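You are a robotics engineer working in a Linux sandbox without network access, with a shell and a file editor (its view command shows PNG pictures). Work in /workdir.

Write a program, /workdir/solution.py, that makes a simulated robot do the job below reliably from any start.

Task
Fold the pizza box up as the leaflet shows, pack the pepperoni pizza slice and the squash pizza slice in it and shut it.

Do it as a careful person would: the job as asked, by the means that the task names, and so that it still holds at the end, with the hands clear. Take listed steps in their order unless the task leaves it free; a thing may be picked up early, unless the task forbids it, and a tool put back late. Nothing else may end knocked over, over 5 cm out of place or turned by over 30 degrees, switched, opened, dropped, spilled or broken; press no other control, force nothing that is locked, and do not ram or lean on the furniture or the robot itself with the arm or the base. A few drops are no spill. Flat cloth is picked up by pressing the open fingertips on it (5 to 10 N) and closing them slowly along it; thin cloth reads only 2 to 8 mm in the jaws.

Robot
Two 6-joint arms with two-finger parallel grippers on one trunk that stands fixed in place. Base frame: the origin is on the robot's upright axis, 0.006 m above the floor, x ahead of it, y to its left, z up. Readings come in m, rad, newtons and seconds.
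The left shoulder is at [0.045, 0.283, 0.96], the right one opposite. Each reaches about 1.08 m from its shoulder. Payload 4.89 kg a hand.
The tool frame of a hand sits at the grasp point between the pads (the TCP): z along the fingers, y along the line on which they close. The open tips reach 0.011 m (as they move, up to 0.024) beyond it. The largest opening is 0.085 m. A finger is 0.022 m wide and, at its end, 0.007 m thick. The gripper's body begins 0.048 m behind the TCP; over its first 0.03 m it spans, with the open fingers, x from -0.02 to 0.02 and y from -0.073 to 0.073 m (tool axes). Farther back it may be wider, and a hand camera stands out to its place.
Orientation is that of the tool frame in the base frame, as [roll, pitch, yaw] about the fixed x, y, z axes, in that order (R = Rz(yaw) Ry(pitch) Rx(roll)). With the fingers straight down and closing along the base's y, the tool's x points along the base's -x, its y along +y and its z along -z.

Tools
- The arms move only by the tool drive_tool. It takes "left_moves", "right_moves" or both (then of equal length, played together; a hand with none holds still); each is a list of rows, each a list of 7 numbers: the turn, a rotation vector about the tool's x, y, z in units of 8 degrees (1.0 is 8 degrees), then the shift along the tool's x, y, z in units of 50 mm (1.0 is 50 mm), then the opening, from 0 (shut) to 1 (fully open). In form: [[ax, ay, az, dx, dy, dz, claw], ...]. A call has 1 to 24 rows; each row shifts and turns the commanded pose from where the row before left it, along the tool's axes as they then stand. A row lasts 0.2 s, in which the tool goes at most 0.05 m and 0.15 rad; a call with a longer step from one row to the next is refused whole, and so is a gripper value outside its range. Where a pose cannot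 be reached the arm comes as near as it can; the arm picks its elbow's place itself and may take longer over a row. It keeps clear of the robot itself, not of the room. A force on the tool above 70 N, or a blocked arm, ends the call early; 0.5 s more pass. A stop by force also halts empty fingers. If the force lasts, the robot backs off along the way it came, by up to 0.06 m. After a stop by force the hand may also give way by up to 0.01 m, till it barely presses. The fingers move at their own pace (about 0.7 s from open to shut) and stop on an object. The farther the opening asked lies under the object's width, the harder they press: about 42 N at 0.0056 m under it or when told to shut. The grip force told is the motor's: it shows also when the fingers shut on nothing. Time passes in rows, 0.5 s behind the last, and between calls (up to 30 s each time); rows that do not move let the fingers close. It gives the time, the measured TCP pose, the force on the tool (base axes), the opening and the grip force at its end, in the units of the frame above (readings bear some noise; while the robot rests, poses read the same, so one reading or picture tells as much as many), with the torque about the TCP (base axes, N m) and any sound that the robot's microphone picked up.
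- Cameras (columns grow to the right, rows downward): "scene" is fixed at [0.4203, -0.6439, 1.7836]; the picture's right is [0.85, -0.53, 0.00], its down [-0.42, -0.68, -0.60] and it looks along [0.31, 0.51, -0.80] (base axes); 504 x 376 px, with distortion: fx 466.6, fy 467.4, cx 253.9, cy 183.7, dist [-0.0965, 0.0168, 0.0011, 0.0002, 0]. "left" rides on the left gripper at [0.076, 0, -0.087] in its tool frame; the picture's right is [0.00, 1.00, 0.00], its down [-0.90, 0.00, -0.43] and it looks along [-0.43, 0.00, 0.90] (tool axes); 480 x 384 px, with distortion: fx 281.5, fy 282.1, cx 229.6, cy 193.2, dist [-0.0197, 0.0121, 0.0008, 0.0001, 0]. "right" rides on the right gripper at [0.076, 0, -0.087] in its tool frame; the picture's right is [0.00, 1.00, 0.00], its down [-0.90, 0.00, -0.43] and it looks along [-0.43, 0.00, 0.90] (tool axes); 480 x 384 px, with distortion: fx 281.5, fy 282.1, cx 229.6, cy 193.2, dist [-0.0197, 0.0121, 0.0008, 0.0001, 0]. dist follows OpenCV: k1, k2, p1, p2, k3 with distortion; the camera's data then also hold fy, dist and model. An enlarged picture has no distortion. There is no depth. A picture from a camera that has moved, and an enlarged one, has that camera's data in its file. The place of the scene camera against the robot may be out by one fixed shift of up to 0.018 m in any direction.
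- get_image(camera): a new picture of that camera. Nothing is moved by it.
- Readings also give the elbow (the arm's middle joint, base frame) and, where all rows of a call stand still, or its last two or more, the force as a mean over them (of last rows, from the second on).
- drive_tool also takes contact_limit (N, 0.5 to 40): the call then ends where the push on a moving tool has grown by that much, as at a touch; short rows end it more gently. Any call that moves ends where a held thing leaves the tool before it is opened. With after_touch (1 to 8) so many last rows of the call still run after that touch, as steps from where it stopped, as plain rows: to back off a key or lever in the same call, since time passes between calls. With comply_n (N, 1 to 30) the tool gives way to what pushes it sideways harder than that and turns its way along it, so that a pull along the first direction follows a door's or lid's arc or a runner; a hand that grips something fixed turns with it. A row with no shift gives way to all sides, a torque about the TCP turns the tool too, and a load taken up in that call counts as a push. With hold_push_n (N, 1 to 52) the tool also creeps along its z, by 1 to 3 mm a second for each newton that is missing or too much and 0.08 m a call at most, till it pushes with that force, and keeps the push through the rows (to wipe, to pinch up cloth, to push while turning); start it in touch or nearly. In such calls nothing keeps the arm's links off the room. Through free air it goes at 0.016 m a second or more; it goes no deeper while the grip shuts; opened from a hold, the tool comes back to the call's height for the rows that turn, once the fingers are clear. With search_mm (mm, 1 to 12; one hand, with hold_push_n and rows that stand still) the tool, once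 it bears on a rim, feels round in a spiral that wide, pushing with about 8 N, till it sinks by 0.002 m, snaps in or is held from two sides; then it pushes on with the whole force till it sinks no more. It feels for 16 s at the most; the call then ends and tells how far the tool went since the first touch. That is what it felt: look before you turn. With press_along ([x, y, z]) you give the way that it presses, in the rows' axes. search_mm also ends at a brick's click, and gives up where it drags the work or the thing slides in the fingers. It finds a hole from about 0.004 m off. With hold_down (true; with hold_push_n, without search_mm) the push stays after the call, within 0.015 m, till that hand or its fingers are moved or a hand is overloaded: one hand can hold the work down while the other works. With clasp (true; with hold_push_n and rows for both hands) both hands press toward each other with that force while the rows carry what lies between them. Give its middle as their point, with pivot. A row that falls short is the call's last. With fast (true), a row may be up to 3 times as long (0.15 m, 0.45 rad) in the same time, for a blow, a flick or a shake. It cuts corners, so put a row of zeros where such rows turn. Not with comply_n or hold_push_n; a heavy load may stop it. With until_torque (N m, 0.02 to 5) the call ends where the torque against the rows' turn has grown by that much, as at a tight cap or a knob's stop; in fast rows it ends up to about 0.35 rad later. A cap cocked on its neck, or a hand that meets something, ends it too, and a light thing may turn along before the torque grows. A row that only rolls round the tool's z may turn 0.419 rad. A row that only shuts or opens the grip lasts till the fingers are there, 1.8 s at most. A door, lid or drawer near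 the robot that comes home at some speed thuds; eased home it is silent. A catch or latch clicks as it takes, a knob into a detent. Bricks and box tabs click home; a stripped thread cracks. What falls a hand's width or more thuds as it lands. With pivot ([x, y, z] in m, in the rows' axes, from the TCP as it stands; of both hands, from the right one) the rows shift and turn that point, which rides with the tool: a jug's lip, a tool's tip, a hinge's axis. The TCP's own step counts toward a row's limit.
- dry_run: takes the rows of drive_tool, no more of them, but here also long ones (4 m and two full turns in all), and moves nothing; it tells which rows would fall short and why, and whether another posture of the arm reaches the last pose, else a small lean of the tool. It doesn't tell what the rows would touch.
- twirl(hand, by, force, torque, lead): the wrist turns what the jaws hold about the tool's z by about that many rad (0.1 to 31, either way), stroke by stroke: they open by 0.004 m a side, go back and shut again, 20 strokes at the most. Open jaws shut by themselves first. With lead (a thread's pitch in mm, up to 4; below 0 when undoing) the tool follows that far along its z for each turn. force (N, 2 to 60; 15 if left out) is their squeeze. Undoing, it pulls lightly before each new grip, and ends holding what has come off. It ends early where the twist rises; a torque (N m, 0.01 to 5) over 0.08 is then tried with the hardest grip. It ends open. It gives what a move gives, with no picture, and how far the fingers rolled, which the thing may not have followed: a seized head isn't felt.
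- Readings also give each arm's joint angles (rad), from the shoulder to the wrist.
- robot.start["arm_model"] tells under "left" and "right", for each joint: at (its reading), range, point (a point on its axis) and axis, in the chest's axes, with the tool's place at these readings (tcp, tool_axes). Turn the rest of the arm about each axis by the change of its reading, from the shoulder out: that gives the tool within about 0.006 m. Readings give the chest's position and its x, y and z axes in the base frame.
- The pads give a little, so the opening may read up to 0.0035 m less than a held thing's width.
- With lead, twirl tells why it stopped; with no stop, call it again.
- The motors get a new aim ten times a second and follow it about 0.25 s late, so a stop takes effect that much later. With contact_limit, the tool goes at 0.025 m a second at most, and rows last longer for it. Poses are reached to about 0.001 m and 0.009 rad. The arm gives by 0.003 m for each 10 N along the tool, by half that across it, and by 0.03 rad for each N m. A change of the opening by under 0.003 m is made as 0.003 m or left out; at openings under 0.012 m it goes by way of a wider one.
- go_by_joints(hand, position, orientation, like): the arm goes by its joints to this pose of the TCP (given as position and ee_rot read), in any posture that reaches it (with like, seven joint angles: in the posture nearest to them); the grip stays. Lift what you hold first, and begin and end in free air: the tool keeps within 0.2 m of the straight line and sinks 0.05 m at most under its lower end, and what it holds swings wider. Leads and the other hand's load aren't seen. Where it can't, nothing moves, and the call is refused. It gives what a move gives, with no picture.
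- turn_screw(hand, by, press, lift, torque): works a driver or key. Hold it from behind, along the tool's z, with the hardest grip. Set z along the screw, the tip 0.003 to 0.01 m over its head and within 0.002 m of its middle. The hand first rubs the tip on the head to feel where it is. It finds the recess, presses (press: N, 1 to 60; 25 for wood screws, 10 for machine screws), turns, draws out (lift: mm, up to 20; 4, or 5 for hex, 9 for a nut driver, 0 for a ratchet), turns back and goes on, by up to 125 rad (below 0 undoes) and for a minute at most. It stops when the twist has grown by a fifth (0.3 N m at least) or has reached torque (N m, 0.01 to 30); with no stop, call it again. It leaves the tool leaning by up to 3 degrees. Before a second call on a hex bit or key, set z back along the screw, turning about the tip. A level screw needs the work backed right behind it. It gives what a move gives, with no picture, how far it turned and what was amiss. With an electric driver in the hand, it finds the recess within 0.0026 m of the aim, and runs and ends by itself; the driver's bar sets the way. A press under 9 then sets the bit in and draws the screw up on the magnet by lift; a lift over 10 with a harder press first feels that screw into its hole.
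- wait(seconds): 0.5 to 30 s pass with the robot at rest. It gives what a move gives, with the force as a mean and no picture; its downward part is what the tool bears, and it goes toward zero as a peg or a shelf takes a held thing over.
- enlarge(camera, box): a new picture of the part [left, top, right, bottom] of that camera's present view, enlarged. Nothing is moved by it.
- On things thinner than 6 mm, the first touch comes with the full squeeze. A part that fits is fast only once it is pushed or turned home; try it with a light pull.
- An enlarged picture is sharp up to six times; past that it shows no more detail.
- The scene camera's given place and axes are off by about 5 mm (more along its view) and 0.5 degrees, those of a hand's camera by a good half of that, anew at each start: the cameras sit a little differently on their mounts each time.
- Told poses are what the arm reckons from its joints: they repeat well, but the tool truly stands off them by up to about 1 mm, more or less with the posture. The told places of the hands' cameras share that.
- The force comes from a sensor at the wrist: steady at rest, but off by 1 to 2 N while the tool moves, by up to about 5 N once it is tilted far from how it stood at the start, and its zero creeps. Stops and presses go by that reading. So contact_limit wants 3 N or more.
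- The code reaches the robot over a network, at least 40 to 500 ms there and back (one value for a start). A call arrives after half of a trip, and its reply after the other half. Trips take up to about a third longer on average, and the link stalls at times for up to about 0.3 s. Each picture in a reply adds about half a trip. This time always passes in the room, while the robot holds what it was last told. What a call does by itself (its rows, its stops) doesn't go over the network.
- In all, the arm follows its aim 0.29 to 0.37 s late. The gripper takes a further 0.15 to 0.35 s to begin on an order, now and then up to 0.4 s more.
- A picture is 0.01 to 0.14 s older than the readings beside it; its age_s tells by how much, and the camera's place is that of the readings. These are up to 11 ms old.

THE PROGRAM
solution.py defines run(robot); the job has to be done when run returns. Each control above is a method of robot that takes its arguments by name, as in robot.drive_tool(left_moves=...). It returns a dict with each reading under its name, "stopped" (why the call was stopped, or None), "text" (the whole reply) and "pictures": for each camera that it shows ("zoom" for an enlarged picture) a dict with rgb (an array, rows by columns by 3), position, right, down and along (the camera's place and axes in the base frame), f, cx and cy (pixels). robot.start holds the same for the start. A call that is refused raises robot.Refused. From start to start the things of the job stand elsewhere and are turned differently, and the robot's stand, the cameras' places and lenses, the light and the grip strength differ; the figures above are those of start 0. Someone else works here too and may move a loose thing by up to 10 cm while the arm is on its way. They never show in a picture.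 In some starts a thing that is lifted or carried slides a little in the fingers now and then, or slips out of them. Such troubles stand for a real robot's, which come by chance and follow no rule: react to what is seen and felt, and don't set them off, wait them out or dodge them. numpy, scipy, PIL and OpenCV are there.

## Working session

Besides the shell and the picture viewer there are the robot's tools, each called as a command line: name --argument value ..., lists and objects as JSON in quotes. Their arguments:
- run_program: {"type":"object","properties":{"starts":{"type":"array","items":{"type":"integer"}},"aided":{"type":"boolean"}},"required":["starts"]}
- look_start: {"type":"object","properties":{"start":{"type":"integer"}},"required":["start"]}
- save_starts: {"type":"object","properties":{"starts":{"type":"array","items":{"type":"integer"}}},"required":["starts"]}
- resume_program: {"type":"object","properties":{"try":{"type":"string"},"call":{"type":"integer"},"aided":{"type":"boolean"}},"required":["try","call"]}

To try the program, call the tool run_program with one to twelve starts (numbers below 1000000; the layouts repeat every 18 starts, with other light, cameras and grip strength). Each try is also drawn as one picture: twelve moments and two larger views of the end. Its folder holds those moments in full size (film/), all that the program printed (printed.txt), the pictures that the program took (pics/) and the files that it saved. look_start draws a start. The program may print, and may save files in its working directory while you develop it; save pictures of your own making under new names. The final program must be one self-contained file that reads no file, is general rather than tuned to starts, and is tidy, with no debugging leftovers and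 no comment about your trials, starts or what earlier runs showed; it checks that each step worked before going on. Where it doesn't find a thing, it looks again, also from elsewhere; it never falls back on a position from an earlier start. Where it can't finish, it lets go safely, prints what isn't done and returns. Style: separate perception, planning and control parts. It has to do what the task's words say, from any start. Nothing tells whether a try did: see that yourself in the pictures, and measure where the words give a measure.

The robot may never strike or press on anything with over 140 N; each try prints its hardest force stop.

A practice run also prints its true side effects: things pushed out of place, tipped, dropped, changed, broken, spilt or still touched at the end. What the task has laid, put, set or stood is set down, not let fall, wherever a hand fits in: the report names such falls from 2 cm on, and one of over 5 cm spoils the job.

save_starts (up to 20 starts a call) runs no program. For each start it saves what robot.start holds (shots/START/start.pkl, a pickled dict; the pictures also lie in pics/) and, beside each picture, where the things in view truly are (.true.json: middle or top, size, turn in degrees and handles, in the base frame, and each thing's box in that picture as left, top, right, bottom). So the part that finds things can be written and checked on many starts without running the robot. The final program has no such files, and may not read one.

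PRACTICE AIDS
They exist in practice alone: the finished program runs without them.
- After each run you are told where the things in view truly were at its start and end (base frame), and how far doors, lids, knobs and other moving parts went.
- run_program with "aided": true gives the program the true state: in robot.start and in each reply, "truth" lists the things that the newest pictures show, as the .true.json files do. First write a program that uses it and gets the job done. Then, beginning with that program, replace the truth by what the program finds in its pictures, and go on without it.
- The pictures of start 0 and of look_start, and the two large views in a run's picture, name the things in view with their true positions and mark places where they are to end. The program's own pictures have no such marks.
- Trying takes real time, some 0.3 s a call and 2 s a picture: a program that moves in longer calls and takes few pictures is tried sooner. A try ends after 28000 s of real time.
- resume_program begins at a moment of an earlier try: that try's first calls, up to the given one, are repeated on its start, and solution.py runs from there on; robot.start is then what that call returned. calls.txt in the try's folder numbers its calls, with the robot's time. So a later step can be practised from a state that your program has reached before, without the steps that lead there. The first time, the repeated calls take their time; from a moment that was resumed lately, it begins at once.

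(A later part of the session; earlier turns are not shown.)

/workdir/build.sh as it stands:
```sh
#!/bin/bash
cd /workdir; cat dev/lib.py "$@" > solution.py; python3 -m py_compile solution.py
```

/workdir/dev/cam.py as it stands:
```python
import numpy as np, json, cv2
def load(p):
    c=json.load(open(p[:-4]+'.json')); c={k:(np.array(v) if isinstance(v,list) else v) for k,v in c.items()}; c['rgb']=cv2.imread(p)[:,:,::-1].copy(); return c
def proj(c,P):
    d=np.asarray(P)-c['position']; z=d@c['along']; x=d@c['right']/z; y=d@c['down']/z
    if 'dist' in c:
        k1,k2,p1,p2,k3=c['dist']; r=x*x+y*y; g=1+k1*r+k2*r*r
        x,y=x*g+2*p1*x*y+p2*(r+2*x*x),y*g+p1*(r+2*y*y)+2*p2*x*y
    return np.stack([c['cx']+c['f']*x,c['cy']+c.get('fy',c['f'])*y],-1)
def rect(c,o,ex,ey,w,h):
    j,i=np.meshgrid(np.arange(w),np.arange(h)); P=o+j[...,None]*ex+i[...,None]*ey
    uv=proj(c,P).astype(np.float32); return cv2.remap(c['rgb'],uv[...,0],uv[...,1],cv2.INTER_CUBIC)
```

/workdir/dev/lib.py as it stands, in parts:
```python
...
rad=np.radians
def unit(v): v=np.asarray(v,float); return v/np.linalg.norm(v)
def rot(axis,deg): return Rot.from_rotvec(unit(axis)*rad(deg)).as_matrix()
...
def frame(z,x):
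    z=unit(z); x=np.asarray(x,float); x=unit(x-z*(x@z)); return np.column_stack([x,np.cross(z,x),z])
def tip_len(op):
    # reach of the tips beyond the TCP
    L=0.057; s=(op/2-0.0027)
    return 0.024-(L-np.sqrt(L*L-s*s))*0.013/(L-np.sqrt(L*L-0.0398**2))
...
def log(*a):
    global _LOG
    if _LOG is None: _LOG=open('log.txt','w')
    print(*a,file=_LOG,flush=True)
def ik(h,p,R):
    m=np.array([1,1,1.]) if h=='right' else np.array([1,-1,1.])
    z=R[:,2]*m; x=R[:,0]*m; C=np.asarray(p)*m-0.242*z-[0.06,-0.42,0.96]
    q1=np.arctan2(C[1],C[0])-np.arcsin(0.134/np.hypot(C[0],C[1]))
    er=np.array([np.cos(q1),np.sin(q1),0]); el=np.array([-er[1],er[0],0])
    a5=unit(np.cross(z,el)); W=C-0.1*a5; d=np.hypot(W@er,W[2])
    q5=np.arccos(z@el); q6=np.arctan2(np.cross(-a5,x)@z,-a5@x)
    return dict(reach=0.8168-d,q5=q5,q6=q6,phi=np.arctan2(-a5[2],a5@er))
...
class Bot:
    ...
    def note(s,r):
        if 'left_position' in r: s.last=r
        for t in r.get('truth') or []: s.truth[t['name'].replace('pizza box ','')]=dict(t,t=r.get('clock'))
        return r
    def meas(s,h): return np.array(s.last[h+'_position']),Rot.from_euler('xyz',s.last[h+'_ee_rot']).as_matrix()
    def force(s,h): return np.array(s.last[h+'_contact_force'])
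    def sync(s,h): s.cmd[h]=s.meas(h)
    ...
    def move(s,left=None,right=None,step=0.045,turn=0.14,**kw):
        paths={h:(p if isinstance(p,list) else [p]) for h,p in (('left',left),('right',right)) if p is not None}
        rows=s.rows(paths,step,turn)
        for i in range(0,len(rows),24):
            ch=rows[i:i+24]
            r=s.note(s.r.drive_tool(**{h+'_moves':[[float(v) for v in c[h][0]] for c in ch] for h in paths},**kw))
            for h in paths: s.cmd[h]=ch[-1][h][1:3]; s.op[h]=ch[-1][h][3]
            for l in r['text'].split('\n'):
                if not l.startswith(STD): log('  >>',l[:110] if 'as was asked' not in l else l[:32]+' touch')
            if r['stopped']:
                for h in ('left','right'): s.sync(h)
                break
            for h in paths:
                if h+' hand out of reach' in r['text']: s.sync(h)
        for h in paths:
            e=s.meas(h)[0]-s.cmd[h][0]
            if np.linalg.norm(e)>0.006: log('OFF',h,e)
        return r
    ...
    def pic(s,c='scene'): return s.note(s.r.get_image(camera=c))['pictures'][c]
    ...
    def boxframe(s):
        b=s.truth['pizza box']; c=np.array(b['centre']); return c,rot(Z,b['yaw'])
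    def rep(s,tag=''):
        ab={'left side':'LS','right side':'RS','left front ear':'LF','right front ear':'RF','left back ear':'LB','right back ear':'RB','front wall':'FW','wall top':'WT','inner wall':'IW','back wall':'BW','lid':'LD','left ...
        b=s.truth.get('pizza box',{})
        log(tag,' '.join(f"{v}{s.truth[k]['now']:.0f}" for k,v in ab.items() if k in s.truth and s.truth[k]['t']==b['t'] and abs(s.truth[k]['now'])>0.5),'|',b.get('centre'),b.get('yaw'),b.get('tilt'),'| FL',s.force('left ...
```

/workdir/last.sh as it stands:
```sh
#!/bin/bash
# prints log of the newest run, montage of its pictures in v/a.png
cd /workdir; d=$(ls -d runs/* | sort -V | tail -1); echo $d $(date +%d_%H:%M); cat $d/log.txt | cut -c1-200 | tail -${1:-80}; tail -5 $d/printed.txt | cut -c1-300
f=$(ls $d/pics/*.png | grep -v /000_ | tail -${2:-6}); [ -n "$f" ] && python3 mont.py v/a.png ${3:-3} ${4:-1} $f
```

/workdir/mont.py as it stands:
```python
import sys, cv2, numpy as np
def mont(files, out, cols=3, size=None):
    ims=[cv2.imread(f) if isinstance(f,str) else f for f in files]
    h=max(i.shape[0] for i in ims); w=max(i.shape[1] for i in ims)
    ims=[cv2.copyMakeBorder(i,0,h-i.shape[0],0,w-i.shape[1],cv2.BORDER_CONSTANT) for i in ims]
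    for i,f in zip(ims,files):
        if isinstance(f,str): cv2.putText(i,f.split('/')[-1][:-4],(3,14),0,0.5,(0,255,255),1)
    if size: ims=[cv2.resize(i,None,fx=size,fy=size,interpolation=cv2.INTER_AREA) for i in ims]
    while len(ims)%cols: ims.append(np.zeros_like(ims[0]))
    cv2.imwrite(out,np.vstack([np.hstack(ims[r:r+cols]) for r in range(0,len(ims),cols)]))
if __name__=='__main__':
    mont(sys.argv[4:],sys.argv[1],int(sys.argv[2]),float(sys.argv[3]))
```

```bash
cd /workdir; ./last.sh
```

```text
runs/008_start6 03_22:04
  >> stopped in row 10 (left hand): t touch
back0 touch -0.0014  | [0.752, 0.1, 0.734] -1.0 0 | FL [0.2 0.3 0.8] FR [-1.2  1.2 -1.1]
OFF right [0.0001 0.0006 0.0069]
lift LS10 RS1 | [0.755, 0.1, 0.736] -1.0 1 | FL [-6.9  0.5 -2.3] FR [ 1.8  1.8 10.4]
25 LS12 RS2 BW1 | [0.756, 0.1, 0.737] -1.0 2 | FL [-8.1  1.2 -2.8] FR [ 2.7  1.3 12.2]
free RS1 | [0.756, 0.099, 0.734] -1.0 0 | FL [-1.9  0.2  4. ] FR [ 1.5 -0.2 10.4]
a 30 RS1 | [0.756, 0.099, 0.734] -1.0 0 | FL [ 0.1  0.1 -0.2] FR [ 1.4  0.1 10.5]
a 45 RS1 | [0.756, 0.099, 0.734] -1.0 0 | FL [ 0.   0.4 -0.1] FR [ 1.  -0.2 10.7]
a 60 RS1 | [0.756, 0.099, 0.734] -1.0 0 | FL [-0.3  0.3 -0.1] FR [ 1.2 -0.2 10.8]
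a 75 RS1 | [0.756, 0.099, 0.734] -1.0 0 | FL [-0.1  0.2  0. ] FR [ 1.2  0.2 10.6]
a 90 RS1 | [0.756, 0.099, 0.734] -1.0 0 | FL [-0.4 -0.1 -0.2] FR [ 1.1  0.  10.5]
a 80 RS1 | [0.756, 0.099, 0.734] -1.0 0 | FL [ 0.5  0.1 -0.2] FR [ 1.3  0.1 10.7]
a 70 RS1 | [0.756, 0.099, 0.734] -1.0 0 | FL [0.5 0.2 0.1] FR [ 1.   0.2 10.4]
a 60 RS1 | [0.756, 0.099, 0.734] -1.0 0 | FL [0.1 0.2 0.2] FR [ 1.1  0.  10.3]
a 45 RS1 | [0.756, 0.1, 0.734] -1.0 0 | FL [0.2 0.4 0. ] FR [ 0.9  0.4 10.6]
a 30 RS1 | [0.756, 0.1, 0.734] -1.0 0 | FL [0.2 0.4 0.4] FR [ 1.   0.3 10.8]
wait RS1 | [0.755, 0.1, 0.734] -1.0 0 | FL [0.3 0.4 0.3] FR [ 0.7  0.  10.2]
a 60 RS1 | [0.755, 0.1, 0.734] -1.0 0 | FL [-0.2 -0.2 -0.4] FR [ 0.9  0.4 10.3]
a 90 RS1 | [0.755, 0.1, 0.734] -1.0 0 | FL [-0.3  0.1  0. ] FR [ 0.7  0.  10.7]
a 105 RS1 | [0.755, 0.1, 0.734] -1.0 0 | FL [-0.6  0.2  0. ] FR [ 0.5  0.3 10.9]
a 120 RS1 | [0.755, 0.1, 0.734] -1.0 0 | FL [-0.2  0.   0.1] FR [ 0.5  0.1 11. ]
a 135 RS1 | [0.755, 0.1, 0.734] -1.0 0 | FL [0.  0.4 0.2] FR [ 0.   0.1 10.9]
a 120 RS1 | [0.755, 0.1, 0.734] -1.0 0 | FL [0.1 0.2 0.1] FR [ 0.8  0.1 10.3]
a 105 RS1 | [0.755, 0.1, 0.734] -1.0 0 | FL [0.1 0.1 0. ] FR [ 0.6  0.  10.3]
a 90 RS1 | [0.755, 0.1, 0.734] -1.0 0 | FL [ 0.   0.1 -0.1] FR [ 0.4  0.  10.6]
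a 75 RS1 | [0.755, 0.1, 0.734] -1.0 0 | FL [0.1 0.1 0.2] FR [ 0.5  0.3 10.6]
a 60 RS1 | [0.755, 0.1, 0.734] -1.0 0 | FL [0.1 0.  0.3] FR [ 0.5 -0.1 10.5]
a 45 RS1 | [0.755, 0.1, 0.734] -1.0 0 | FL [0.1 0.1 0.2] FR [ 0.4  0.4 10.5]
wait RS1 | [0.755, 0.1, 0.734] -1.0 0 | FL [ 0.4 -0.2  0.5] FR [ 0.   0.5 10.4]
```

```bash
cd /workdir; cat > dev/e1.py <<'E'
def run(robot):
    b=Bot(robot); b.scene=robot.start['pictures']['scene']
    c,B=b.boxframe(); W=lambda x,y,z:c+B@np.array([x,y,z])
    RR=B@frame(rot(X,40)@rot(Y,15)@-Z,-Y)
    hold=lambda z:(W(0.0,-0.025,z)-RR[:,2]*0.024,RR,0)
    def L(x,y,z):
        return (W(x,y,z)-R@np.array([off[0],off[1],tip_len(op)]),R,op)
    def A(a,rr): return L(-0.0865-rr*np.cos(rad(a))-0.0015*np.sin(rad(a)),0.0,z0+rr*np.sin(rad(a)))
    R,op,off=frame(-Z,Y),0,(0,0.007)
    R=B@R
    b.move(left=L(-0.142,0.0,0.012),right=hold(0.012))
    r=b.move(left=L(-0.142,0.0,-0.01),contact_limit=3,step=0.002)
    z0=b.meas('left')[0][2]-L(-0.142,0.0,0)[0][2]
    b.move(right=hold(-0.003),step=0.005); b.rep('hold')
    b.move(left=[L(-0.136,0,z0),L(-0.131,0,z0),L(-0.130,0,z0),A(8,0.042),A(20,0.041),A(30,0.041)]); b.rep('lift')
    b.pic('left')
    R0=R
    for a,rr in ((40,0.04),(50,.037),(40,.037),(30,.037),(20,.037),(60,.037),(75,.037),(90,.037),(80,.037),(70,.037),(60,.037),(50,.037),(40,.037)):
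        R=B@rot(Y,-15 if rr>0.038 else -40)@B.T@R0
        b.move(left=A(a,rr),step=0.006); b.rep(f'a {a}')
    b.note(robot.wait(seconds=10)); b.rep('wait')
    for a in (60,90,105,120,105,90,75,60):
        b.move(left=A(a,0.037),step=0.006); b.rep(f'a {a}')
    b.note(robot.wait(seconds=10)); b.rep('wait')
    R=B@rot(Y,-55)@B.T@R0
    for a in (90,105,120,135,145,120,105,90,75):
        b.move(left=A(a,0.037),step=0.006); b.rep(f'a {a}')
    b.pic('left')
E
sed -i "s/if np.linalg.norm(e)>0.006/if np.linalg.norm(e)>0.015/" dev/lib.py
./build.sh dev/e1.py
```

```text
(no output)
```

run_program --starts '[6]' --aided true

```text
start 6: the program ran to its end; ended at 70 s after 38 calls; force stops 0; side effects: pizza box is still touched; picture: runs/009_start6/film.png
truly, at the start (base frame, m): pizza box middle [0.752, 0.1, 0.734], turned -1.0 degrees; pepperoni pizza slice middle [0.839, -0.316, 0.752], turned 46.0 degrees; pizza box inside top [0.752, 0.102, 0.736], turned -1.0 degrees; squash pizza slice middle [0.771, -0.242, 0.752], turned 39.0 degrees; pizza box left side middle [0.641, 0.102, 0.734], turned to 0.0 degrees (shut 90.0, open 0.0); pizza box left back ear middle [0.643, 0.217, 0.734], turned to 0.0 degrees (shut 90.0, open 0.0); pizza box left front ear middle [0.64, -0.016, 0.734], turned to -0.0 degrees (shut 90.0, open 0.0); pizza box back wall middle [0.753, 0.216, 0.734], turned to -0.0 degrees (shut 90.0, open 0.0); pizza box front wall middle [0.75, -0.015, 0.734], turned to -0.0 degrees (shut 90.0, open 0.0); pizza box left lid wing middle [0.654, 0.331, 0.734], turned to 0.0 degrees (shut 90.0, open 0.0); pizza box wall top middle [0.75, -0.043, 0.734], turned to -0.0 degrees (shut 90.0, open 0.0); pizza box inner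 wall middle [0.749, -0.07, 0.734], turned to 0.0 degrees (shut 90.0, open 0.0); serving board middle [0.805, -0.279, 0.738], turned 42.0 degrees; pizza box lid middle [0.755, 0.327, 0.734], turned to 0.0 degrees (shut 90.0, open 0.0); pizza box right side middle [0.862, 0.099, 0.734], turned to 0.0 degrees (shut 90.0, open 0.0)
truly, at the end (base frame, m): pizza box middle [0.755, 0.1, 0.734], turned -1.0 degrees; pepperoni pizza slice middle [0.839, -0.316, 0.752], turned 46.0 degrees; pizza box inside top [0.755, 0.102, 0.736], turned -1.0 degrees; squash pizza slice middle [0.771, -0.242, 0.752], turned 39.0 degrees; pizza box left side middle [0.644, 0.102, 0.734], turned to 0.3 degrees (shut 90.0, open 0.0); pizza box front wall middle [0.753, -0.016, 0.734], turned to 0.0 degrees (shut 90.0, open 0.0); pizza box wall top middle [0.752, -0.043, 0.734], turned to -0.0 degrees (shut 90.0, open 0.0); pizza box right side middle [0.866, 0.098, 0.734], turned to 0.0 degrees (shut 90.0, open 0.0); pizza box left back ear middle [0.647, 0.217, 0.734], turned to 0.0 degrees (shut 90.0, open 0.0); pizza box left front ear middle [0.642, -0.016, 0.734], turned to 0.0 degrees (shut 90.0, open 0.0); pizza box inner wall middle [0.752, -0.07, 0.734], turned to -0.0 degrees (shut 90.0, open 0.0); pizza box right front ear middle [0.863, -0.019, 0.734], turned to 0.0 degrees (shut 90.0, open 0.0); pizza box back wall middle [0.757, 0.216, 0.734], turned to 0.0 degrees (shut 90.0, open 0.0); pizza box right back ear middle [0.868, 0.213, 0.734], turned to 0.0 degrees (shut 90.0, open 0.0); pizza box left lid wing middle [0.658, 0.331, 0.734], turned to 0.0 degrees (shut 90.0, open 0.0); pizza box lid middle [0.759, 0.326, 0.734], turned to -0.0 degrees (shut 90.0, open 0.0)
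truly, parts that move: pizza box left side turns from 90 (shut) to 0 (open) degrees: 0 at the start, 0 to 0.3 on the way, 0.3 at the end; pizza box left back ear turns from 90 (shut) to 0 (open) degrees: 0 at the start, 0 to 0 on the way, 0 at the end; pizza box left front ear turns from 90 (shut) to 0 (open) degrees: -0 at the start, -0 to -0 on the way, 0 at the end; pizza box back wall turns from 90 (shut) to 0 (open) degrees: -0 at the start, -0 to -0 on the way, 0 at the end; pizza box front wall turns from 90 (shut) to 0 (open) degrees: -0 at the start, -0 to -0 on the way, 0 at the end; pizza box left lid wing turns from 90 (shut) to 0 (open) degrees: 0 at the start, 0 to 0 on the way, 0 at the end; pizza box wall top turns from 90 (shut) to 0 (open) degrees: -0 at the start, -0 to -0 on the way, -0 at the end; pizza box inner wall turns from 90 (shut) to 0 (open) degrees: 0 at the start, 0 to 0 on the way, -0 at the end
```

```bash
cd /workdir; ./last.sh
```

```text
runs/009_start6 03_22:07
  >> stopped in row 10 (left hand): t touch
hold  | [0.752, 0.1, 0.734] -1.0 0 | FL [0.2 0.4 0.5] FR [-8.2 -0.9 21.1]
lift  | [0.755, 0.1, 0.734] -1.0 0 | FL [ 0.1  0.1 -0.1] FR [-2.7  0.2 20.5]
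a 40  | [0.755, 0.1, 0.734] -1.0 0 | FL [ 0.  -0.2  0.1] FR [-2.6 -0.1 20.1]
a 50  | [0.755, 0.1, 0.734] -1.0 0 | FL [-0.6 -0.1  0. ] FR [-2.9  0.5 20.5]
a 40  | [0.755, 0.1, 0.734] -1.0 0 | FL [-0.1 -0.2  0.7] FR [-2.8  0.3 20.5]
a 30  | [0.755, 0.1, 0.734] -1.0 0 | FL [-0.1 -0.2  0.4] FR [-2.9  0.2 20.5]
a 20  | [0.755, 0.1, 0.734] -1.0 0 | FL [0. 0. 0.] FR [-2.8  0.3 20.4]
a 60  | [0.755, 0.1, 0.734] -1.0 0 | FL [-0.6 -0.2 -0.2] FR [-2.4  0.6 20.4]
a 75  | [0.755, 0.1, 0.734] -1.0 0 | FL [-0.4 -0.3  0.1] FR [-2.7  0.4 20.5]
a 90  | [0.755, 0.1, 0.734] -1.0 0 | FL [-0.5 -0.3  0.2] FR [-2.8  0.4 20.5]
a 80  | [0.755, 0.1, 0.734] -1.0 0 | FL [ 0.2 -0.5  0.3] FR [-2.5  0.4 20. ]
a 70  | [0.755, 0.1, 0.734] -1.0 0 | FL [ 0.  -0.4  0.5] FR [-2.6  0.5 20.5]
a 60  | [0.755, 0.1, 0.734] -1.0 0 | FL [-0.3 -0.1  0.2] FR [-2.5  0.1 20.5]
a 50  | [0.755, 0.1, 0.734] -1.0 0 | FL [-0.1 -0.1  0.5] FR [-2.4  0.4 20.4]
a 40  | [0.755, 0.1, 0.734] -1.0 0 | FL [-0.3 -0.1  0. ] FR [-2.8  0.3 20.5]
wait  | [0.755, 0.1, 0.734] -1.0 0 | FL [-0.2  0.   0.2] FR [-2.3  0.6 20.3]
a 60  | [0.755, 0.1, 0.734] -1.0 0 | FL [-0.6 -0.2 -0.1] FR [-3.   0.7 20.3]
a 90  | [0.755, 0.1, 0.734] -1.0 0 | FL [-0.8 -0.2  0.3] FR [-3.2  0.6 20.8]
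a 105  | [0.755, 0.1, 0.734] -1.0 0 | FL [-0.4 -0.3  0.4] FR [-2.9  0.8 20.4]
a 120  | [0.755, 0.1, 0.734] -1.0 0 | FL [-0.6 -0.2  0.2] FR [-3.2  0.9 20.5]
a 105  | [0.755, 0.1, 0.734] -1.0 0 | FL [-0.1 -0.6  0. ] FR [-2.9  0.8 20.3]
a 90  | [0.755, 0.1, 0.734] -1.0 0 | FL [-0.1 -0.2  0.3] FR [-3.2  0.8 20.2]
a 75  | [0.755, 0.1, 0.734] -1.0 0 | FL [ 0.  -0.3 -0.1] FR [-2.9  0.7 20.2]
a 60  | [0.755, 0.1, 0.734] -1.0 0 | FL [-0.5 -0.3  0.1] FR [-2.9  1.  20.7]
wait  | [0.755, 0.1, 0.734] -1.0 0 | FL [ 0.  -0.5  0.3] FR [-2.8  0.9 20. ]
a 90  | [0.755, 0.1, 0.734] -1.0 0 | FL [-0.8 -0.6  0.6] FR [-2.9  0.8 20.4]
a 105  | [0.755, 0.1, 0.734] -1.0 0 | FL [-0.4 -0.4  0.3] FR [-2.6  0.9 20. ]
a 120  | [0.755, 0.1, 0.734] -1.0 0 | FL [-0.6 -0.7  0.6] FR [-2.9  1.  20.4]
a 135  | [0.755, 0.1, 0.734] -1.0 0 | FL [-0.6 -0.5  0.7] FR [-2.6  0.8 20.2]
a 145  | [0.755, 0.1, 0.734] -1.0 0 | FL [-0.3 -0.5  0.6] FR [-2.3  1.1 20.1]
a 120  | [0.755, 0.1, 0.734] -1.0 0 | FL [-0.2 -0.4  0. ] FR [-2.8  1.1 20.2]
a 105  | [0.755, 0.1, 0.734] -1.0 0 | FL [ 0.2 -0.4  0.2] FR [-2.7  0.7 20.4]
a 90  | [0.755, 0.1, 0.734] -1.0 0 | FL [-0.4 -0.2  0.3] FR [-2.4  1.1 19.7]
a 75  | [0.755, 0.1, 0.734] -1.0 0 | FL [-0.3  0.   0.2] FR [-2.3  1.1 20.1]
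```

```bash
cd /workdir; cat > dev/e1.py <<'E'
def run(robot):
    b=Bot(robot); b.scene=robot.start['pictures']['scene']
    c,B=b.boxframe(); W=lambda x,y,z:c+B@np.array([x,y,z])
    RR=B@frame(rot(X,40)@rot(Y,15)@-Z,-Y)
    hold=lambda z,x=0:(W(x,0.0,z)-RR[:,2]*0.024,RR,0)
    def L(x,y,z):
        return (W(x,y,z)-R@np.array([off[0],off[1],tip_len(op)]),R,op)
    def A(a,rr): return L(-0.0865-rr*np.cos(rad(a))-0.0015*np.sin(rad(a)),0.0,rr*np.sin(rad(a))-0.0015*np.cos(rad(a)))
    R0,op,off=frame(-Z,Y),0,(0,0.007)
    b.move(right=hold(0.015))
    b.move(right=[hold(0.005),hold(0.005,-0.085)],step=0.01); b.rep('slid')
    b.move(right=hold(0.015,-0.085))
    c,B=b.boxframe()
    R=B@rot(Y,-70)@R0
    b.move(left=[L(-0.16,0.0,0.03),L(-0.16,0.0,-0.012),L(-0.12,0.0,-0.012)],right=hold(0.015))
    b.move(right=hold(-0.001,-0.002),step=0.005); b.rep('hold'); b.pic('left')
    def go(a,lean):
        nonlocal R
        R=B@rot(Y,-lean)@R0
        b.move(left=A(a,0.037),step=0.006); b.rep(f'a {a}')
    for a in (0,10,20,30,10,-10): go(a,70)
    for a in (30,45,60,45,30,15): go(a,70)
    for a in (45,60,75,90,75,60,45,30): go(a,60)
    b.note(robot.wait(seconds=10)); b.rep('wait')
    for a in (60,90,105,120,105,90,75,60): go(a,60)
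    for a in (90,120,135,145,120,105,90,75): go(a,60)
    b.note(robot.wait(seconds=20)); b.rep('wait')
    b.pic('left')
E
./build.sh dev/e1.py
```

```text
(no output)
```

run_program --starts '[6]' --aided true

```text
start 6: the program ran to its end; ended at 91 s after 45 calls; force stops 0; side effects: pizza box is still touched; picture: runs/010_start6/film.png
truly, at the start (base frame, m): pizza box middle [0.752, 0.1, 0.734], turned -1.0 degrees; pepperoni pizza slice middle [0.839, -0.316, 0.752], turned 46.0 degrees; pizza box inside top [0.752, 0.102, 0.736], turned -1.0 degrees; squash pizza slice middle [0.771, -0.242, 0.752], turned 39.0 degrees; pizza box left side middle [0.641, 0.102, 0.734], turned to 0.0 degrees (shut 90.0, open 0.0); pizza box left back ear middle [0.643, 0.217, 0.734], turned to 0.0 degrees (shut 90.0, open 0.0); pizza box left front ear middle [0.64, -0.016, 0.734], turned to -0.0 degrees (shut 90.0, open 0.0); pizza box back wall middle [0.753, 0.216, 0.734], turned to -0.0 degrees (shut 90.0, open 0.0); pizza box front wall middle [0.75, -0.015, 0.734], turned to -0.0 degrees (shut 90.0, open 0.0); pizza box left lid wing middle [0.654, 0.331, 0.734], turned to 0.0 degrees (shut 90.0, open 0.0); pizza box wall top middle [0.75, -0.043, 0.734], turned to -0.0 degrees (shut 90.0, open 0.0); pizza box inner wall middle [0.749, -0.07, 0.734], turned to 0.0 degrees (shut 90.0, open 0.0); serving board middle [0.805, -0.279, 0.738], turned 42.0 degrees; pizza box lid middle [0.755, 0.327, 0.734], turned to 0.0 degrees (shut 90.0, open 0.0); pizza box right side middle [0.862, 0.099, 0.734], turned to 0.0 degrees (shut 90.0, open 0.0)
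truly, at the end (base frame, m): pizza box middle [0.678, 0.104, 0.734], turned -7.0 degrees; pepperoni pizza slice middle [0.839, -0.316, 0.752], turned 46.0 degrees; pizza box inside top [0.679, 0.105, 0.736], turned -7.0 degrees; squash pizza slice middle [0.771, -0.242, 0.752], turned 39.0 degrees; pizza box left side middle [0.585, 0.115, 0.757], turned to 72.4 degrees (shut 90.0, open 0.0); pizza box front wall middle [0.664, -0.011, 0.734], turned to 0.0 degrees (shut 90.0, open 0.0); pizza box right side middle [0.788, 0.09, 0.734], turned to 0.0 degrees (shut 90.0, open 0.0); pizza box left back ear middle [0.599, 0.229, 0.757], turned to -0.9 degrees (shut 90.0, open 0.0); pizza box left front ear middle [0.57, -0.001, 0.757], turned to -0.8 degrees (shut 90.0, open 0.0); pizza box back wall middle [0.693, 0.218, 0.734], turned to 0.0 degrees (shut 90.0, open 0.0); pizza box wall top middle [0.661, -0.039, 0.734], turned to -0.0 degrees (shut 90.0, open 0.0); pizza box right front ear middle [0.774, -0.027, 0.734], turned to -0.0 degrees (shut 90.0, open 0.0); pizza box inner wall middle [0.657, -0.065, 0.734], turned to -0.0 degrees (shut 90.0, open 0.0); pizza box right back ear middle [0.802, 0.204, 0.734], turned to 0.0 degrees (shut 90.0, open 0.0); pizza box left lid wing middle [0.607, 0.344, 0.734], turned to 0.0 degrees (shut 90.0, open 0.0); pizza box lid middle [0.706, 0.328, 0.734], turned to -0.0 degrees (shut 90.0, open 0.0)
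truly, parts that move: pizza box left side turns from 90 (shut) to 0 (open) degrees: 0 at the start, 0 to 138.5 on the way, 72.4 at the end; pizza box left back ear turns from 90 (shut) to 0 (open) degrees: 0 at the start, -6.5 to 0 on the way, -0.9 at the end; pizza box left front ear turns from 90 (shut) to 0 (open) degrees: -0 at the start, -6.5 to -0 on the way, -0.8 at the end; pizza box back wall turns from 90 (shut) to 0 (open) degrees: -0 at the start, -0 to -0 on the way, 0 at the end; pizza box front wall turns from 90 (shut) to 0 (open) degrees: -0 at the start, -0 to -0 on the way, 0 at the end; pizza box left lid wing turns from 90 (shut) to 0 (open) degrees: 0 at the start, 0 to 0 on the way, 0 at the end; pizza box wall top turns from 90 (shut) to 0 (open) degrees: -0 at the start, -0 to -0 on the way, -0 at the end; pizza box inner wall turns from 90 (shut) to 0 (open) degrees: 0 at the start, 0 to 0 on the way, -0 at the end
```

```bash
cd /workdir; ./last.sh
```

```text
runs/010_start6 03_22:10
slid  | [0.678, 0.103, 0.734] -7.0 0 | FL [-0.1  0.1  0.1] FR [1.7 0.2 5.2]
hold  | [0.678, 0.103, 0.734] -7.0 0 | FL [-0.3 -0.1 -0.1] FR [-4.1  0.3 15.6]
a 0 LS10 | [0.678, 0.103, 0.734] -7.0 0 | FL [ 0.3  0.1 -3.8] FR [-4.1  0.5 15.5]
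a 10 LS17 | [0.678, 0.103, 0.734] -7.0 0 | FL [ 1.   0.  -5.5] FR [-4.2  0.3 15.5]
a 20 LS25 | [0.678, 0.103, 0.734] -7.0 0 | FL [-1.4  0.3 -4.5] FR [-3.7  0.3 15.4]
a 30 LS32 | [0.678, 0.103, 0.734] -7.0 0 | FL [-1.7  0.7 -4.9] FR [-4.   0.5 15.5]
a 10 LS19 | [0.678, 0.103, 0.734] -7.0 0 | FL [-2.1  0.3 -0.1] FR [-3.6  0.4 15.4]
a -10 LS13 | [0.678, 0.103, 0.734] -7.0 0 | FL [ 0.3 -0.4  0.6] FR [-3.7  0.8 15.5]
a 30 LS31 | [0.678, 0.103, 0.734] -7.0 0 | FL [-1.1  0.1 -4.4] FR [-3.5  0.3 15.4]
a 45 LS44 | [0.678, 0.103, 0.734] -7.0 0 | FL [-1.9  0.7 -4.8] FR [-3.6  0.8 15.6]
a 60 LS55 | [0.678, 0.103, 0.734] -7.0 0 | FL [-2.8 -0.9 -4.3] FR [-1.2  0.8 15.3]
a 45 LS44 | [0.678, 0.103, 0.734] -7.0 0 | FL [-1.7  0.3 -1. ] FR [-1.3  0.8 14.9]
a 30 LS32 | [0.678, 0.103, 0.734] -7.0 0 | FL [-0.8  0.   0.1] FR [-1.   1.1 14.8]
a 15 LS25 | [0.678, 0.103, 0.734] -7.0 0 | FL [-0.1 -0.5  0.8] FR [-1.3  0.6 14.8]
a 45 LS45 | [0.678, 0.103, 0.734] -7.0 0 | FL [-1.4 -0.3 -3. ] FR [-0.9  0.6 14.4]
a 60 LS56 | [0.678, 0.104, 0.734] -7.0 0 | FL [-3.5 -0.2 -3. ] FR [-1.1  1.  14.5]
a 75 LS69 | [0.678, 0.104, 0.734] -7.0 0 | FL [-4.7  0.9 -1.7] FR [-0.9  1.1 14.8]
a 90 LS82 | [0.678, 0.103, 0.734] -7.0 0 | FL [-5.8  1.2  1.3] FR [-0.4  1.3 14.4]
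a 75 LS71 | [0.678, 0.103, 0.734] -7.0 0 | FL [-2.7 -0.2  0.5] FR [-0.5  0.9 14.4]
a 60 LS58 | [0.678, 0.104, 0.734] -7.0 0 | FL [-1.4 -0.3 -0.5] FR [-0.8  1.  14.6]
a 45 LS46 | [0.678, 0.104, 0.734] -7.0 0 | FL [-0.1 -0.6  0.1] FR [-0.9  0.9 14.6]
a 30 LS40 | [0.678, 0.104, 0.734] -7.0 0 | FL [-0.2 -0.9  0.8] FR [-0.9  1.  14.7]
wait LS40 | [0.678, 0.104, 0.734] -7.0 0 | FL [-0.3 -0.9  0.6] FR [-0.8  0.9 14.7]
a 60 LS57 | [0.678, 0.104, 0.734] -7.0 0 | FL [-1.8  0.4 -1.8] FR [-0.9  0.8 14.6]
a 90 LS82 | [0.678, 0.104, 0.734] -7.0 0 | FL [-5.2  1.9 -1.5] FR [-0.8  0.9 14.6]
a 105 LS97 | [0.678, 0.104, 0.734] -7.0 0 | FL [-4.7  3.1  2.3] FR [-1.1  0.4 15. ]
a 120 LS114 | [0.678, 0.103, 0.734] -7.0 0 | FL [-4.4 -0.5  4.5] FR [-0.8  0.5 14.4]
a 105 LS100 | [0.678, 0.103, 0.734] -7.0 0 | FL [-2.9  0.7 -0.1] FR [-0.8  0.4 14.5]
a 90 LS84 | [0.678, 0.103, 0.734] -7.0 0 | FL [-1.6 -0.5 -0.6] FR [-1.   0.5 14.6]
a 75 LS70 | [0.678, 0.104, 0.734] -7.0 0 | FL [-0.5 -0.2  0.1] FR [-1.3  0.6 15.1]
a 60 LS58 | [0.678, 0.104, 0.734] -7.0 0 | FL [-0.6 -0.5  0.5] FR [-1.1  0.5 14.4]
a 90 LS84 | [0.678, 0.104, 0.734] -7.0 0 | FL [-3.  -1.4 -1.1] FR [-0.9  0.5 14.6]
a 120 LS114 | [0.678, 0.104, 0.734] -7.0 0 | FL [-4.6  0.9  3.1] FR [-0.6  0.6 14.2]
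a 135 LS132 | [0.678, 0.104, 0.734] -7.0 0 | FL [-5.1  0.4  4.7] FR [-0.1  0.7 14. ]
a 145 LS138 LF-6 LB-6 | [0.678, 0.104, 0.734] -7.0 0 | FL [-10.2   2.4  11.1] FR [ 0.1  0.7 13.8]
a 120 LS116 LF-1 LB-1 | [0.678, 0.103, 0.734] -7.0 0 | FL [-2.4 -0.5  0.8] FR [-0.3  0.6 14.2]
a 105 LS100 LF-1 LB-1 | [0.678, 0.103, 0.734] -7.0 0 | FL [-1.2 -0.1  1. ] FR [-0.7  0.6 14.7]
a 90 LS84 LF-1 LB-1 | [0.678, 0.104, 0.734] -7.0 0 | FL [-0.3 -0.2  0.2] FR [-0.6  0.5 14.6]
a 75 LS72 LF-1 LB-1 | [0.678, 0.104, 0.734] -7.0 0 | FL [-0.2 -0.3  0.3] FR [-0.7  0.5 14.6]
wait LS72 LF-1 LB-1 | [0.678, 0.104, 0.734] -7.0 0 | FL [-0.3 -0.5  0.5] FR [-0.8  0.8 14.6]
```

```bash
cd /workdir
cat > dev/e2.py <<'E'
def corner(R,d):
    "offset from TCP to the tip point of the shut fingers that lies farthest along d"
    l=R.T@d; s=np.where(np.abs(l)<1e-3,0,np.sign(l))
    return R@np.array([0.011*s[0],0.007*s[1],0.024])
def crease(b,h,name,H,out,L,R,top,wait=0):
    "H hinge point, out: outward unit vector, L flap length"
    off=corner(R,-out-2*Z)
    P=lambda r,z:(H+out*r+Z*z-off,R,0)
    b.move(**{h:[P(L+0.008,0.07),P(L+0.008,0.008)]})
    b.move(**{h:P(L+0.008,-0.008)},contact_limit=3,step=0.002)
    z0=(b.meas(h)[0]+off-H)[2]; b.rep(f'touch {z0:.4f}'); f0=b.force(h)
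    A=lambda a,r,t=0.0015:P(r*np.cos(rad(a))+t*np.sin(rad(a)),z0+0.0015+r*np.sin(rad(a))-t*np.cos(rad(a)))
    for k in range(3):
        b.move(**{h:P(L-0.003,z0)},step=0.006); f=(b.force(h)-f0)@out; b.rep(f'push {f:.1f}')
        r=L-0.003-np.clip((7-f)/2000,0,0.004)
        b.move(**{h:[A(0,r),A(8,r-0.001),A(22,r-0.002)]}); b.rep('flick')
        b.move(**{h:[A(22,L+0.006),P(L+0.006,z0)]}); b.rep('rest')
        if b.truth[name]['now']>3: break
    r=L-0.004
    b.move(**{h:[A(0,r),A(10,r),A(20,r-0.001),A(32,r-0.002),A(45,r-0.004)]}); b.rep('45')
    b.move(**{h:[A(a,r-0.005) for a in (60,75,90,105,120)]}); b.rep('120')
    for a in range(130,top+1,10):
        b.move(**{h:A(a,r-0.005)}); b.rep(f'{a}')
        if np.linalg.norm(b.force(h)-f0)>13: break
    if wait: b.note(b.r.wait(seconds=wait)); b.rep('wait')
    b.move(**{h:[A(a,r-0.005) for a in (120,100,80,60)]+[A(55,L+0.03)]}); b.rep('free')
def run(robot):
    b=Bot(robot); b.scene=robot.start['pictures']['scene']
    c,B=b.boxframe(); W=lambda x,y,z:c+B@np.array([x,y,z])
    RR=B@frame(rot(X,40)@rot(Y,-10)@-Z,-Y)
    hold=lambda x,y,z:(W(x,y,z)-corner(RR,-Z),RR,0)
    def press(x,y):
        b.move(right=hold(x,y,0.02)); b.move(right=hold(x,y,0.003))
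        b.move(right=[hold(x,y,0.003)]*6,hold_push_n=18,hold_down=True,press_along=list(RR.T@unit([-0.2,0,-1]))); b.sync('right'); b.rep('hold')
    RL=B@frame(rot(Y,-4)@-Z,Y)
    press(0.01,-0.03)
    crease(b,'left','right side',W(0.0865,0.02,0),B@X,0.0485,RL,140,20)
    b.move(right=(b.cmd['right'][0]+Z*0.07,RR),left=(W(0.12,0.3,0.1),RL))
    b.pic('left')
    c,B=b.boxframe()
    press(0.0,0.2)
    crease(b,'left','right lid wing',W(0.082,0.24,0),B@X,0.039,RL,170)
    b.pic('left')
    crease(b,'left','lid flap',W(0.0,0.3127,0),B@Y,0.039,B@frame(rot(X,4)@-Z,Y),170)
    b.pic('left')
E
./build.sh dev/e2.py
```

```text
(no output)
```

run_program --starts '[6]' --aided true

```text
start 6: the program ran to its end; ended at 114 s after 65 calls; force stops 0; side effects: pizza box lid is still touched; picture: runs/011_start6/film.png
truly, at the start (base frame, m): pizza box middle [0.752, 0.1, 0.734], turned -1.0 degrees; pepperoni pizza slice middle [0.839, -0.316, 0.752], turned 46.0 degrees; pizza box inside top [0.752, 0.102, 0.736], turned -1.0 degrees; squash pizza slice middle [0.771, -0.242, 0.752], turned 39.0 degrees; pizza box left side middle [0.641, 0.102, 0.734], turned to 0.0 degrees (shut 90.0, open 0.0); pizza box left back ear middle [0.643, 0.217, 0.734], turned to 0.0 degrees (shut 90.0, open 0.0); pizza box left front ear middle [0.64, -0.016, 0.734], turned to -0.0 degrees (shut 90.0, open 0.0); pizza box back wall middle [0.753, 0.216, 0.734], turned to -0.0 degrees (shut 90.0, open 0.0); pizza box front wall middle [0.75, -0.015, 0.734], turned to -0.0 degrees (shut 90.0, open 0.0); pizza box left lid wing middle [0.654, 0.331, 0.734], turned to 0.0 degrees (shut 90.0, open 0.0); pizza box wall top middle [0.75, -0.043, 0.734],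 turned to -0.0 degrees (shut 90.0, open 0.0); pizza box inner wall middle [0.749, -0.07, 0.734], turned to 0.0 degrees (shut 90.0, open 0.0); serving board middle [0.805, -0.279, 0.738], turned 42.0 degrees; pizza box lid middle [0.755, 0.327, 0.734], turned to 0.0 degrees (shut 90.0, open 0.0); pizza box right side middle [0.862, 0.099, 0.734], turned to 0.0 degrees (shut 90.0, open 0.0)
truly, at the end (base frame, m): pizza box middle [0.751, 0.099, 0.734], turned 1.0 degrees; pepperoni pizza slice middle [0.839, -0.316, 0.752], turned 46.0 degrees; squash pizza slice middle [0.771, -0.242, 0.752], turned 39.0 degrees; pizza box lid middle [0.746, 0.325, 0.734], turned to 0.0 degrees (shut 90.0, open 0.0); pizza box back wall middle [0.749, 0.214, 0.734], turned to -0.0 degrees (shut 90.0, open 0.0); pizza box lid flap middle [0.744, 0.431, 0.734], turned to 0.0 degrees (shut 90.0, open 0.0); pizza box left lid wing middle [0.645, 0.326, 0.734], turned to 0.1 degrees (shut 90.0, open 0.0); pizza box right lid wing middle [0.847, 0.33, 0.735], turned to 3.5 degrees (shut 90.0, open 0.0); pizza box right back ear middle [0.859, 0.216, 0.734], turned to 0.0 degrees (shut 90.0, open 0.0); pizza box left side middle [0.641, 0.096, 0.734], turned to 0.0 degrees (shut 90.0, open 0.0); pizza box right side middle [0.862, 0.101, 0.734], turned to 0.1 degrees (shut 90.0, open 0.0); pizza box front wall middle [0.754, -0.017, 0.734], turned to 0.1 degrees (shut 90.0, open 0.0); pizza box left front ear middle [0.643, -0.021, 0.734], turned to 0.0 degrees (shut 90.0, open 0.0); pizza box right front ear middle [0.864, -0.016, 0.734], turned to 0.0 degrees (shut 90.0, open 0.0); pizza box wall top middle [0.755, -0.044, 0.734], turned to -0.0 degrees (shut 90.0, open 0.0); pizza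 box inner wall middle [0.755, -0.071, 0.734], turned to -0.0 degrees (shut 90.0, open 0.0)
truly, parts that move: pizza box left side turns from 90 (shut) to 0 (open) degrees: 0 at the start, 0 to 0 on the way, 0 at the end; pizza box left back ear turns from 90 (shut) to 0 (open) degrees: 0 at the start, 0 to 0 on the way, 0 at the end; pizza box left front ear turns from 90 (shut) to 0 (open) degrees: -0 at the start, -0 to -0 on the way, 0 at the end; pizza box back wall turns from 90 (shut) to 0 (open) degrees: -0 at the start, -0 to -0 on the way, -0 at the end; pizza box front wall turns from 90 (shut) to 0 (open) degrees: -0 at the start, -0 to 0.1 on the way, 0.1 at the end; pizza box left lid wing turns from 90 (shut) to 0 (open) degrees: 0 at the start, 0 to 0.1 on the way, 0.1 at the end; pizza box wall top turns from 90 (shut) to 0 (open) degrees: -0 at the start, -0 to -0 on the way, -0 at the end; pizza box inner wall turns from 90 (shut) to 0 (open) degrees: 0 at the start, 0 to 0 on the way, -0 at the end
```

```bash
cd /workdir; ./last.sh
```

```text
runs/011_start6 03_22:16
hold  | [0.752, 0.1, 0.734] -1.0 0 | FL [-0.1  0.1  0.2] FR [ 0.3  0.9 18.9]
  >> stopped in row 8 (left hand): th touch
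touch -0.0020  | [0.752, 0.1, 0.734] -1.0 0 | FL [1.  0.3 1.8] FR [ 0.2  0.8 18.8]
push 3.5  | [0.752, 0.1, 0.734] -1.0 0 | FL [ 4.5 -0.3  0.4] FR [-0.1  0.6 19. ]
flick  | [0.749, 0.1, 0.734] 0.0 0 | FL [0.2 0.1 0.5] FR [-4.6  0.1 19. ]
rest  | [0.749, 0.1, 0.734] 0.0 0 | FL [ 0.   0.3 -0.1] FR [-5.1 -0.2 19.8]
push -0.3  | [0.749, 0.1, 0.734] 0.0 0 | FL [0.7 0.2 0.9] FR [-4.2  0.  19.3]
flick  | [0.748, 0.1, 0.734] 0.0 0 | FL [-0.1  0.1 -0.3] FR [-5.8  0.5 19.1]
rest  | [0.748, 0.1, 0.734] 0.0 0 | FL [-0.7  0.4  2.9] FR [-6.4 -0.1 19.7]
push 0.0  | [0.748, 0.1, 0.734] 0.0 0 | FL [1.  0.2 1.2] FR [-6.1 -0.1 19.4]
flick  | [0.747, 0.1, 0.734] 0.0 0 | FL [-0.1  0.   0. ] FR [-7.  -0.7 19.5]
rest  | [0.747, 0.1, 0.734] 0.0 0 | FL [-0.4 -0.1  1.9] FR [-6.6  0.2 19.5]
45  | [0.748, 0.1, 0.734] 0.0 0 | FL [ 0.4  0.6 -0.2] FR [-5.8  0.  19. ]
120  | [0.748, 0.1, 0.734] 0.0 0 | FL [0.4 0.1 0.4] FR [-6.6  0.  19.3]
130  | [0.748, 0.1, 0.734] 0.0 0 | FL [0.4 0.5 0.2] FR [-6.   0.2 19.3]
140  | [0.748, 0.1, 0.734] 0.0 0 | FL [0.1 0.4 0. ] FR [-6.2  0.  19.3]
wait  | [0.748, 0.1, 0.734] 0.0 0 | FL [0.  0.1 0.3] FR [-5.4  0.5 19.3]
free  | [0.748, 0.1, 0.734] 0.0 0 | FL [-0.1 -0.1  0.2] FR [-5.4  0.4 19. ]
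hold  | [0.748, 0.101, 0.734] 0.0 0 | FL [0.  0.3 0.2] FR [-4.4  2.3 18.5]
  >> stopped in row 7 (left hand): th touch
touch -0.0018  | [0.748, 0.101, 0.734] 0.0 0 | FL [0.6 0.2 1.7] FR [-4.1  2.3 18.5]
push 2.7  | [0.748, 0.101, 0.734] 0.0 0 | FL [ 3.3 -0.1  0.3] FR [-4.4  2.  18.3]
flick RW16 | [0.748, 0.101, 0.734] 1.0 0 | FL [11.3  1.3 -2.7] FR [-6.5  1.  18.8]
rest RW1 | [0.748, 0.101, 0.734] 1.0 0 | FL [-0.5  0.1  0.4] FR [-6.6  1.4 19. ]
push 1.6 RW1 | [0.748, 0.101, 0.734] 1.0 0 | FL [2.2 0.  0.7] FR [-6.4  1.5 18.4]
flick RW17 | [0.749, 0.101, 0.734] 1.0 0 | FL [11.  -0.1 -2.7] FR [-7.8  1.4 19. ]
rest RW2 | [0.749, 0.101, 0.734] 1.0 0 | FL [-0.7 -0.8  1.5] FR [-6.8  1.4 18.8]
push 0.0 RW2 | [0.749, 0.101, 0.734] 1.0 0 | FL [ 0.6 -0.2  1. ] FR [-6.5  1.6 18.8]
flick RW17 | [0.749, 0.101, 0.734] 1.0 0 | FL [11.4  0.7 -2.6] FR [-7.9  1.  19.2]
rest RW2 | [0.749, 0.101, 0.734] 1.0 0 | FL [-1.3 -0.4  2.7] FR [-7.2  1.9 18.7]
45 RW4 | [0.749, 0.101, 0.734] 1.0 0 | FL [0.4 0.2 0. ] FR [-6.9  1.1 20. ]
120 RW4 | [0.749, 0.101, 0.734] 1.0 0 | FL [-0.1  0.1  0.1] FR [-6.6  1.8 19.8]
130 RW4 | [0.749, 0.101, 0.734] 1.0 0 | FL [0.1 0.1 0.1] FR [-7.3  1.7 20. ]
140 RW4 | [0.749, 0.101, 0.734] 1.0 0 | FL [-0.1  0.1  0.3] FR [-7.2  1.1 20.4]
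150 RW4 | [0.749, 0.101, 0.734] 1.0 0 | FL [-0.2 -0.2 -0.3] FR [-7.4  1.3 20.4]
160 RW4 | [0.749, 0.101, 0.734] 1.0 0 | FL [-0.2 -0.2  0.5] FR [-7.1  1.1 20.1]
170 RW4 | [0.749, 0.101, 0.734] 1.0 0 | FL [ 0.1 -0.1  0.6] FR [-7.2  1.2 20. ]
free RW4 | [0.749, 0.101, 0.734] 1.0 0 | FL [-0.5 -0.2  0. ] FR [-7.   1.6 20.1]
  >> stopped in row 7 (left hand): th touch
touch -0.0014 RW4 | [0.749, 0.101, 0.734] 1.0 0 | FL [ 0.4 -0.1  1.4] FR [-6.8  1.3 20.5]
push 9.7 RW4 | [0.75, 0.1, 0.734] 1.0 0 | FL [1.2 9.6 0.4] FR [-6.6 -0.9 20.2]
flick RW4 | [0.751, 0.099, 0.734] 1.0 0 | FL [-0.2  0.   0.1] FR [-6.  -3.  20.1]
rest RW4 | [0.751, 0.099, 0.734] 1.0 0 | FL [-0.7  0.1  0.4] FR [-5.9 -3.7 20.2]
push 6.1 RW4 | [0.751, 0.099, 0.734] 1.0 0 | FL [-0.5  6.   0.9] FR [-6.2 -3.3 20.2]
flick RW4 | [0.751, 0.099, 0.734] 1.0 0 | FL [-0.3  0.3  0.1] FR [-5.1 -2.2 19.7]
rest RW4 | [0.751, 0.099, 0.734] 1.0 0 | FL [-2.4 -1.8  5.1] FR [-5.6 -3.  19.9]
push 7.1 RW4 | [0.751, 0.099, 0.734] 1.0 0 | FL [-0.4  7.   0.9] FR [-6.2 -3.2 20.3]
flick RW4 | [0.751, 0.099, 0.734] 1.0 0 | FL [-0.4  0.1  0. ] FR [-6.  -2.6 19.9]
rest RW4 | [0.751, 0.099, 0.734] 1.0 0 | FL [ 0.3 -0.1  0.3] FR [-6.2 -3.9 20.5]
45 RW4 | [0.751, 0.099, 0.734] 1.0 0 | FL [ 0.  -0.1 -0.1] FR [-5.9 -2.9 19.9]
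120 RW4 | [0.751, 0.099, 0.734] 1.0 0 | FL [0.5 0.3 0.2] FR [-6.1 -2.8 20.1]
130 RW4 | [0.751, 0.099, 0.734] 1.0 0 | FL [-0.1  0.7  0. ] FR [-5.8 -3.1 20. ]
140 RW4 | [0.751, 0.099, 0.734] 1.0 0 | FL [-0.1 -0.1  0.3] FR [-5.9 -3.  20. ]
150 RW4 | [0.751, 0.099, 0.734] 1.0 0 | FL [-0.1  0.1  0.1] FR [-5.8 -3.1 20. ]
160 RW4 | [0.751, 0.099, 0.734] 1.0 0 | FL [-0.2  0.2  0.5] FR [-5.7 -2.8 20.2]
170 RW4 | [0.751, 0.099, 0.734] 1.0 0 | FL [ 0.   0.  -0.1] FR [-6.1 -3.4 20.6]
free RW4 | [0.751, 0.099, 0.734] 1.0 0 | FL [-0.2 -0.1  0. ] FR [-5.5 -2.6 19.8]
```

```bash
cd /workdir
python3 - <<'E'
import sys; sys.path.insert(0,'dev')
from cam import *
from mont import mont
ims=[];E={}
for i in range(18):
    c=load(f'shots/{i}/pics/000_scene.png'); z=[t for t in json.load(open(f'shots/{i}/pics/000_scene.true.json'))['things']][0]['foot_top_z'][0]
    im=rect(c,np.array([0.45,-0.5,z]),np.array([0,.002,0]),np.array([.002,0,0]),500,175)
    g=cv2.GaussianBlur(np.log(im[...,2]+20.0),(0,0),1); d=np.gradient(g,axis=0).astype(np.float32)
    best=None; ys=np.arange(500)
    for x0 in np.arange(30,160,.25):
        for s in np.arange(-.3,.3,.004):
            v=cv2.remap(d,ys[None].astype(np.float32),(x0+s*(ys-250))[None].astype(np.float32),1).sum()
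            if best is None or v>best[0]: best=(v,x0,s)
    _,x0,s=best; E[i]=(round(0.45+x0*.002,4),round(s,3))
    im=im[:,:,::-1].copy(); cv2.line(im,(0,int(x0-250*s)),(500,int(x0+250*s)),(0,255,0)); ims.append(im)
print({k:(float(a),float(b)) for k,(a,b) in E.items()}); mont(ims,'v/a.png',3,0.8)
E
```

```text
{0: (0.59, -0.092), 1: (0.712, 0.0), 2: (0.5775, 0.048), 3: (0.6585, 0.1), 4: (0.6335, 0.064), 5: (0.6335, 0.072), 6: (0.5655, -0.108), 7: (0.6, -0.008), 8: (0.6075, -0.064), 9: (0.631, -0.068), 10: (0.6, -0.1), 11: (0.641, 0.02), 12: (0.6505, 0.112), 13: (0.5875, -0.112), 14: (0.602, -0.004), 15: (0.616, -0.108), 16: (0.655, -0.112), 17: (0.5515, 0.02)}
```

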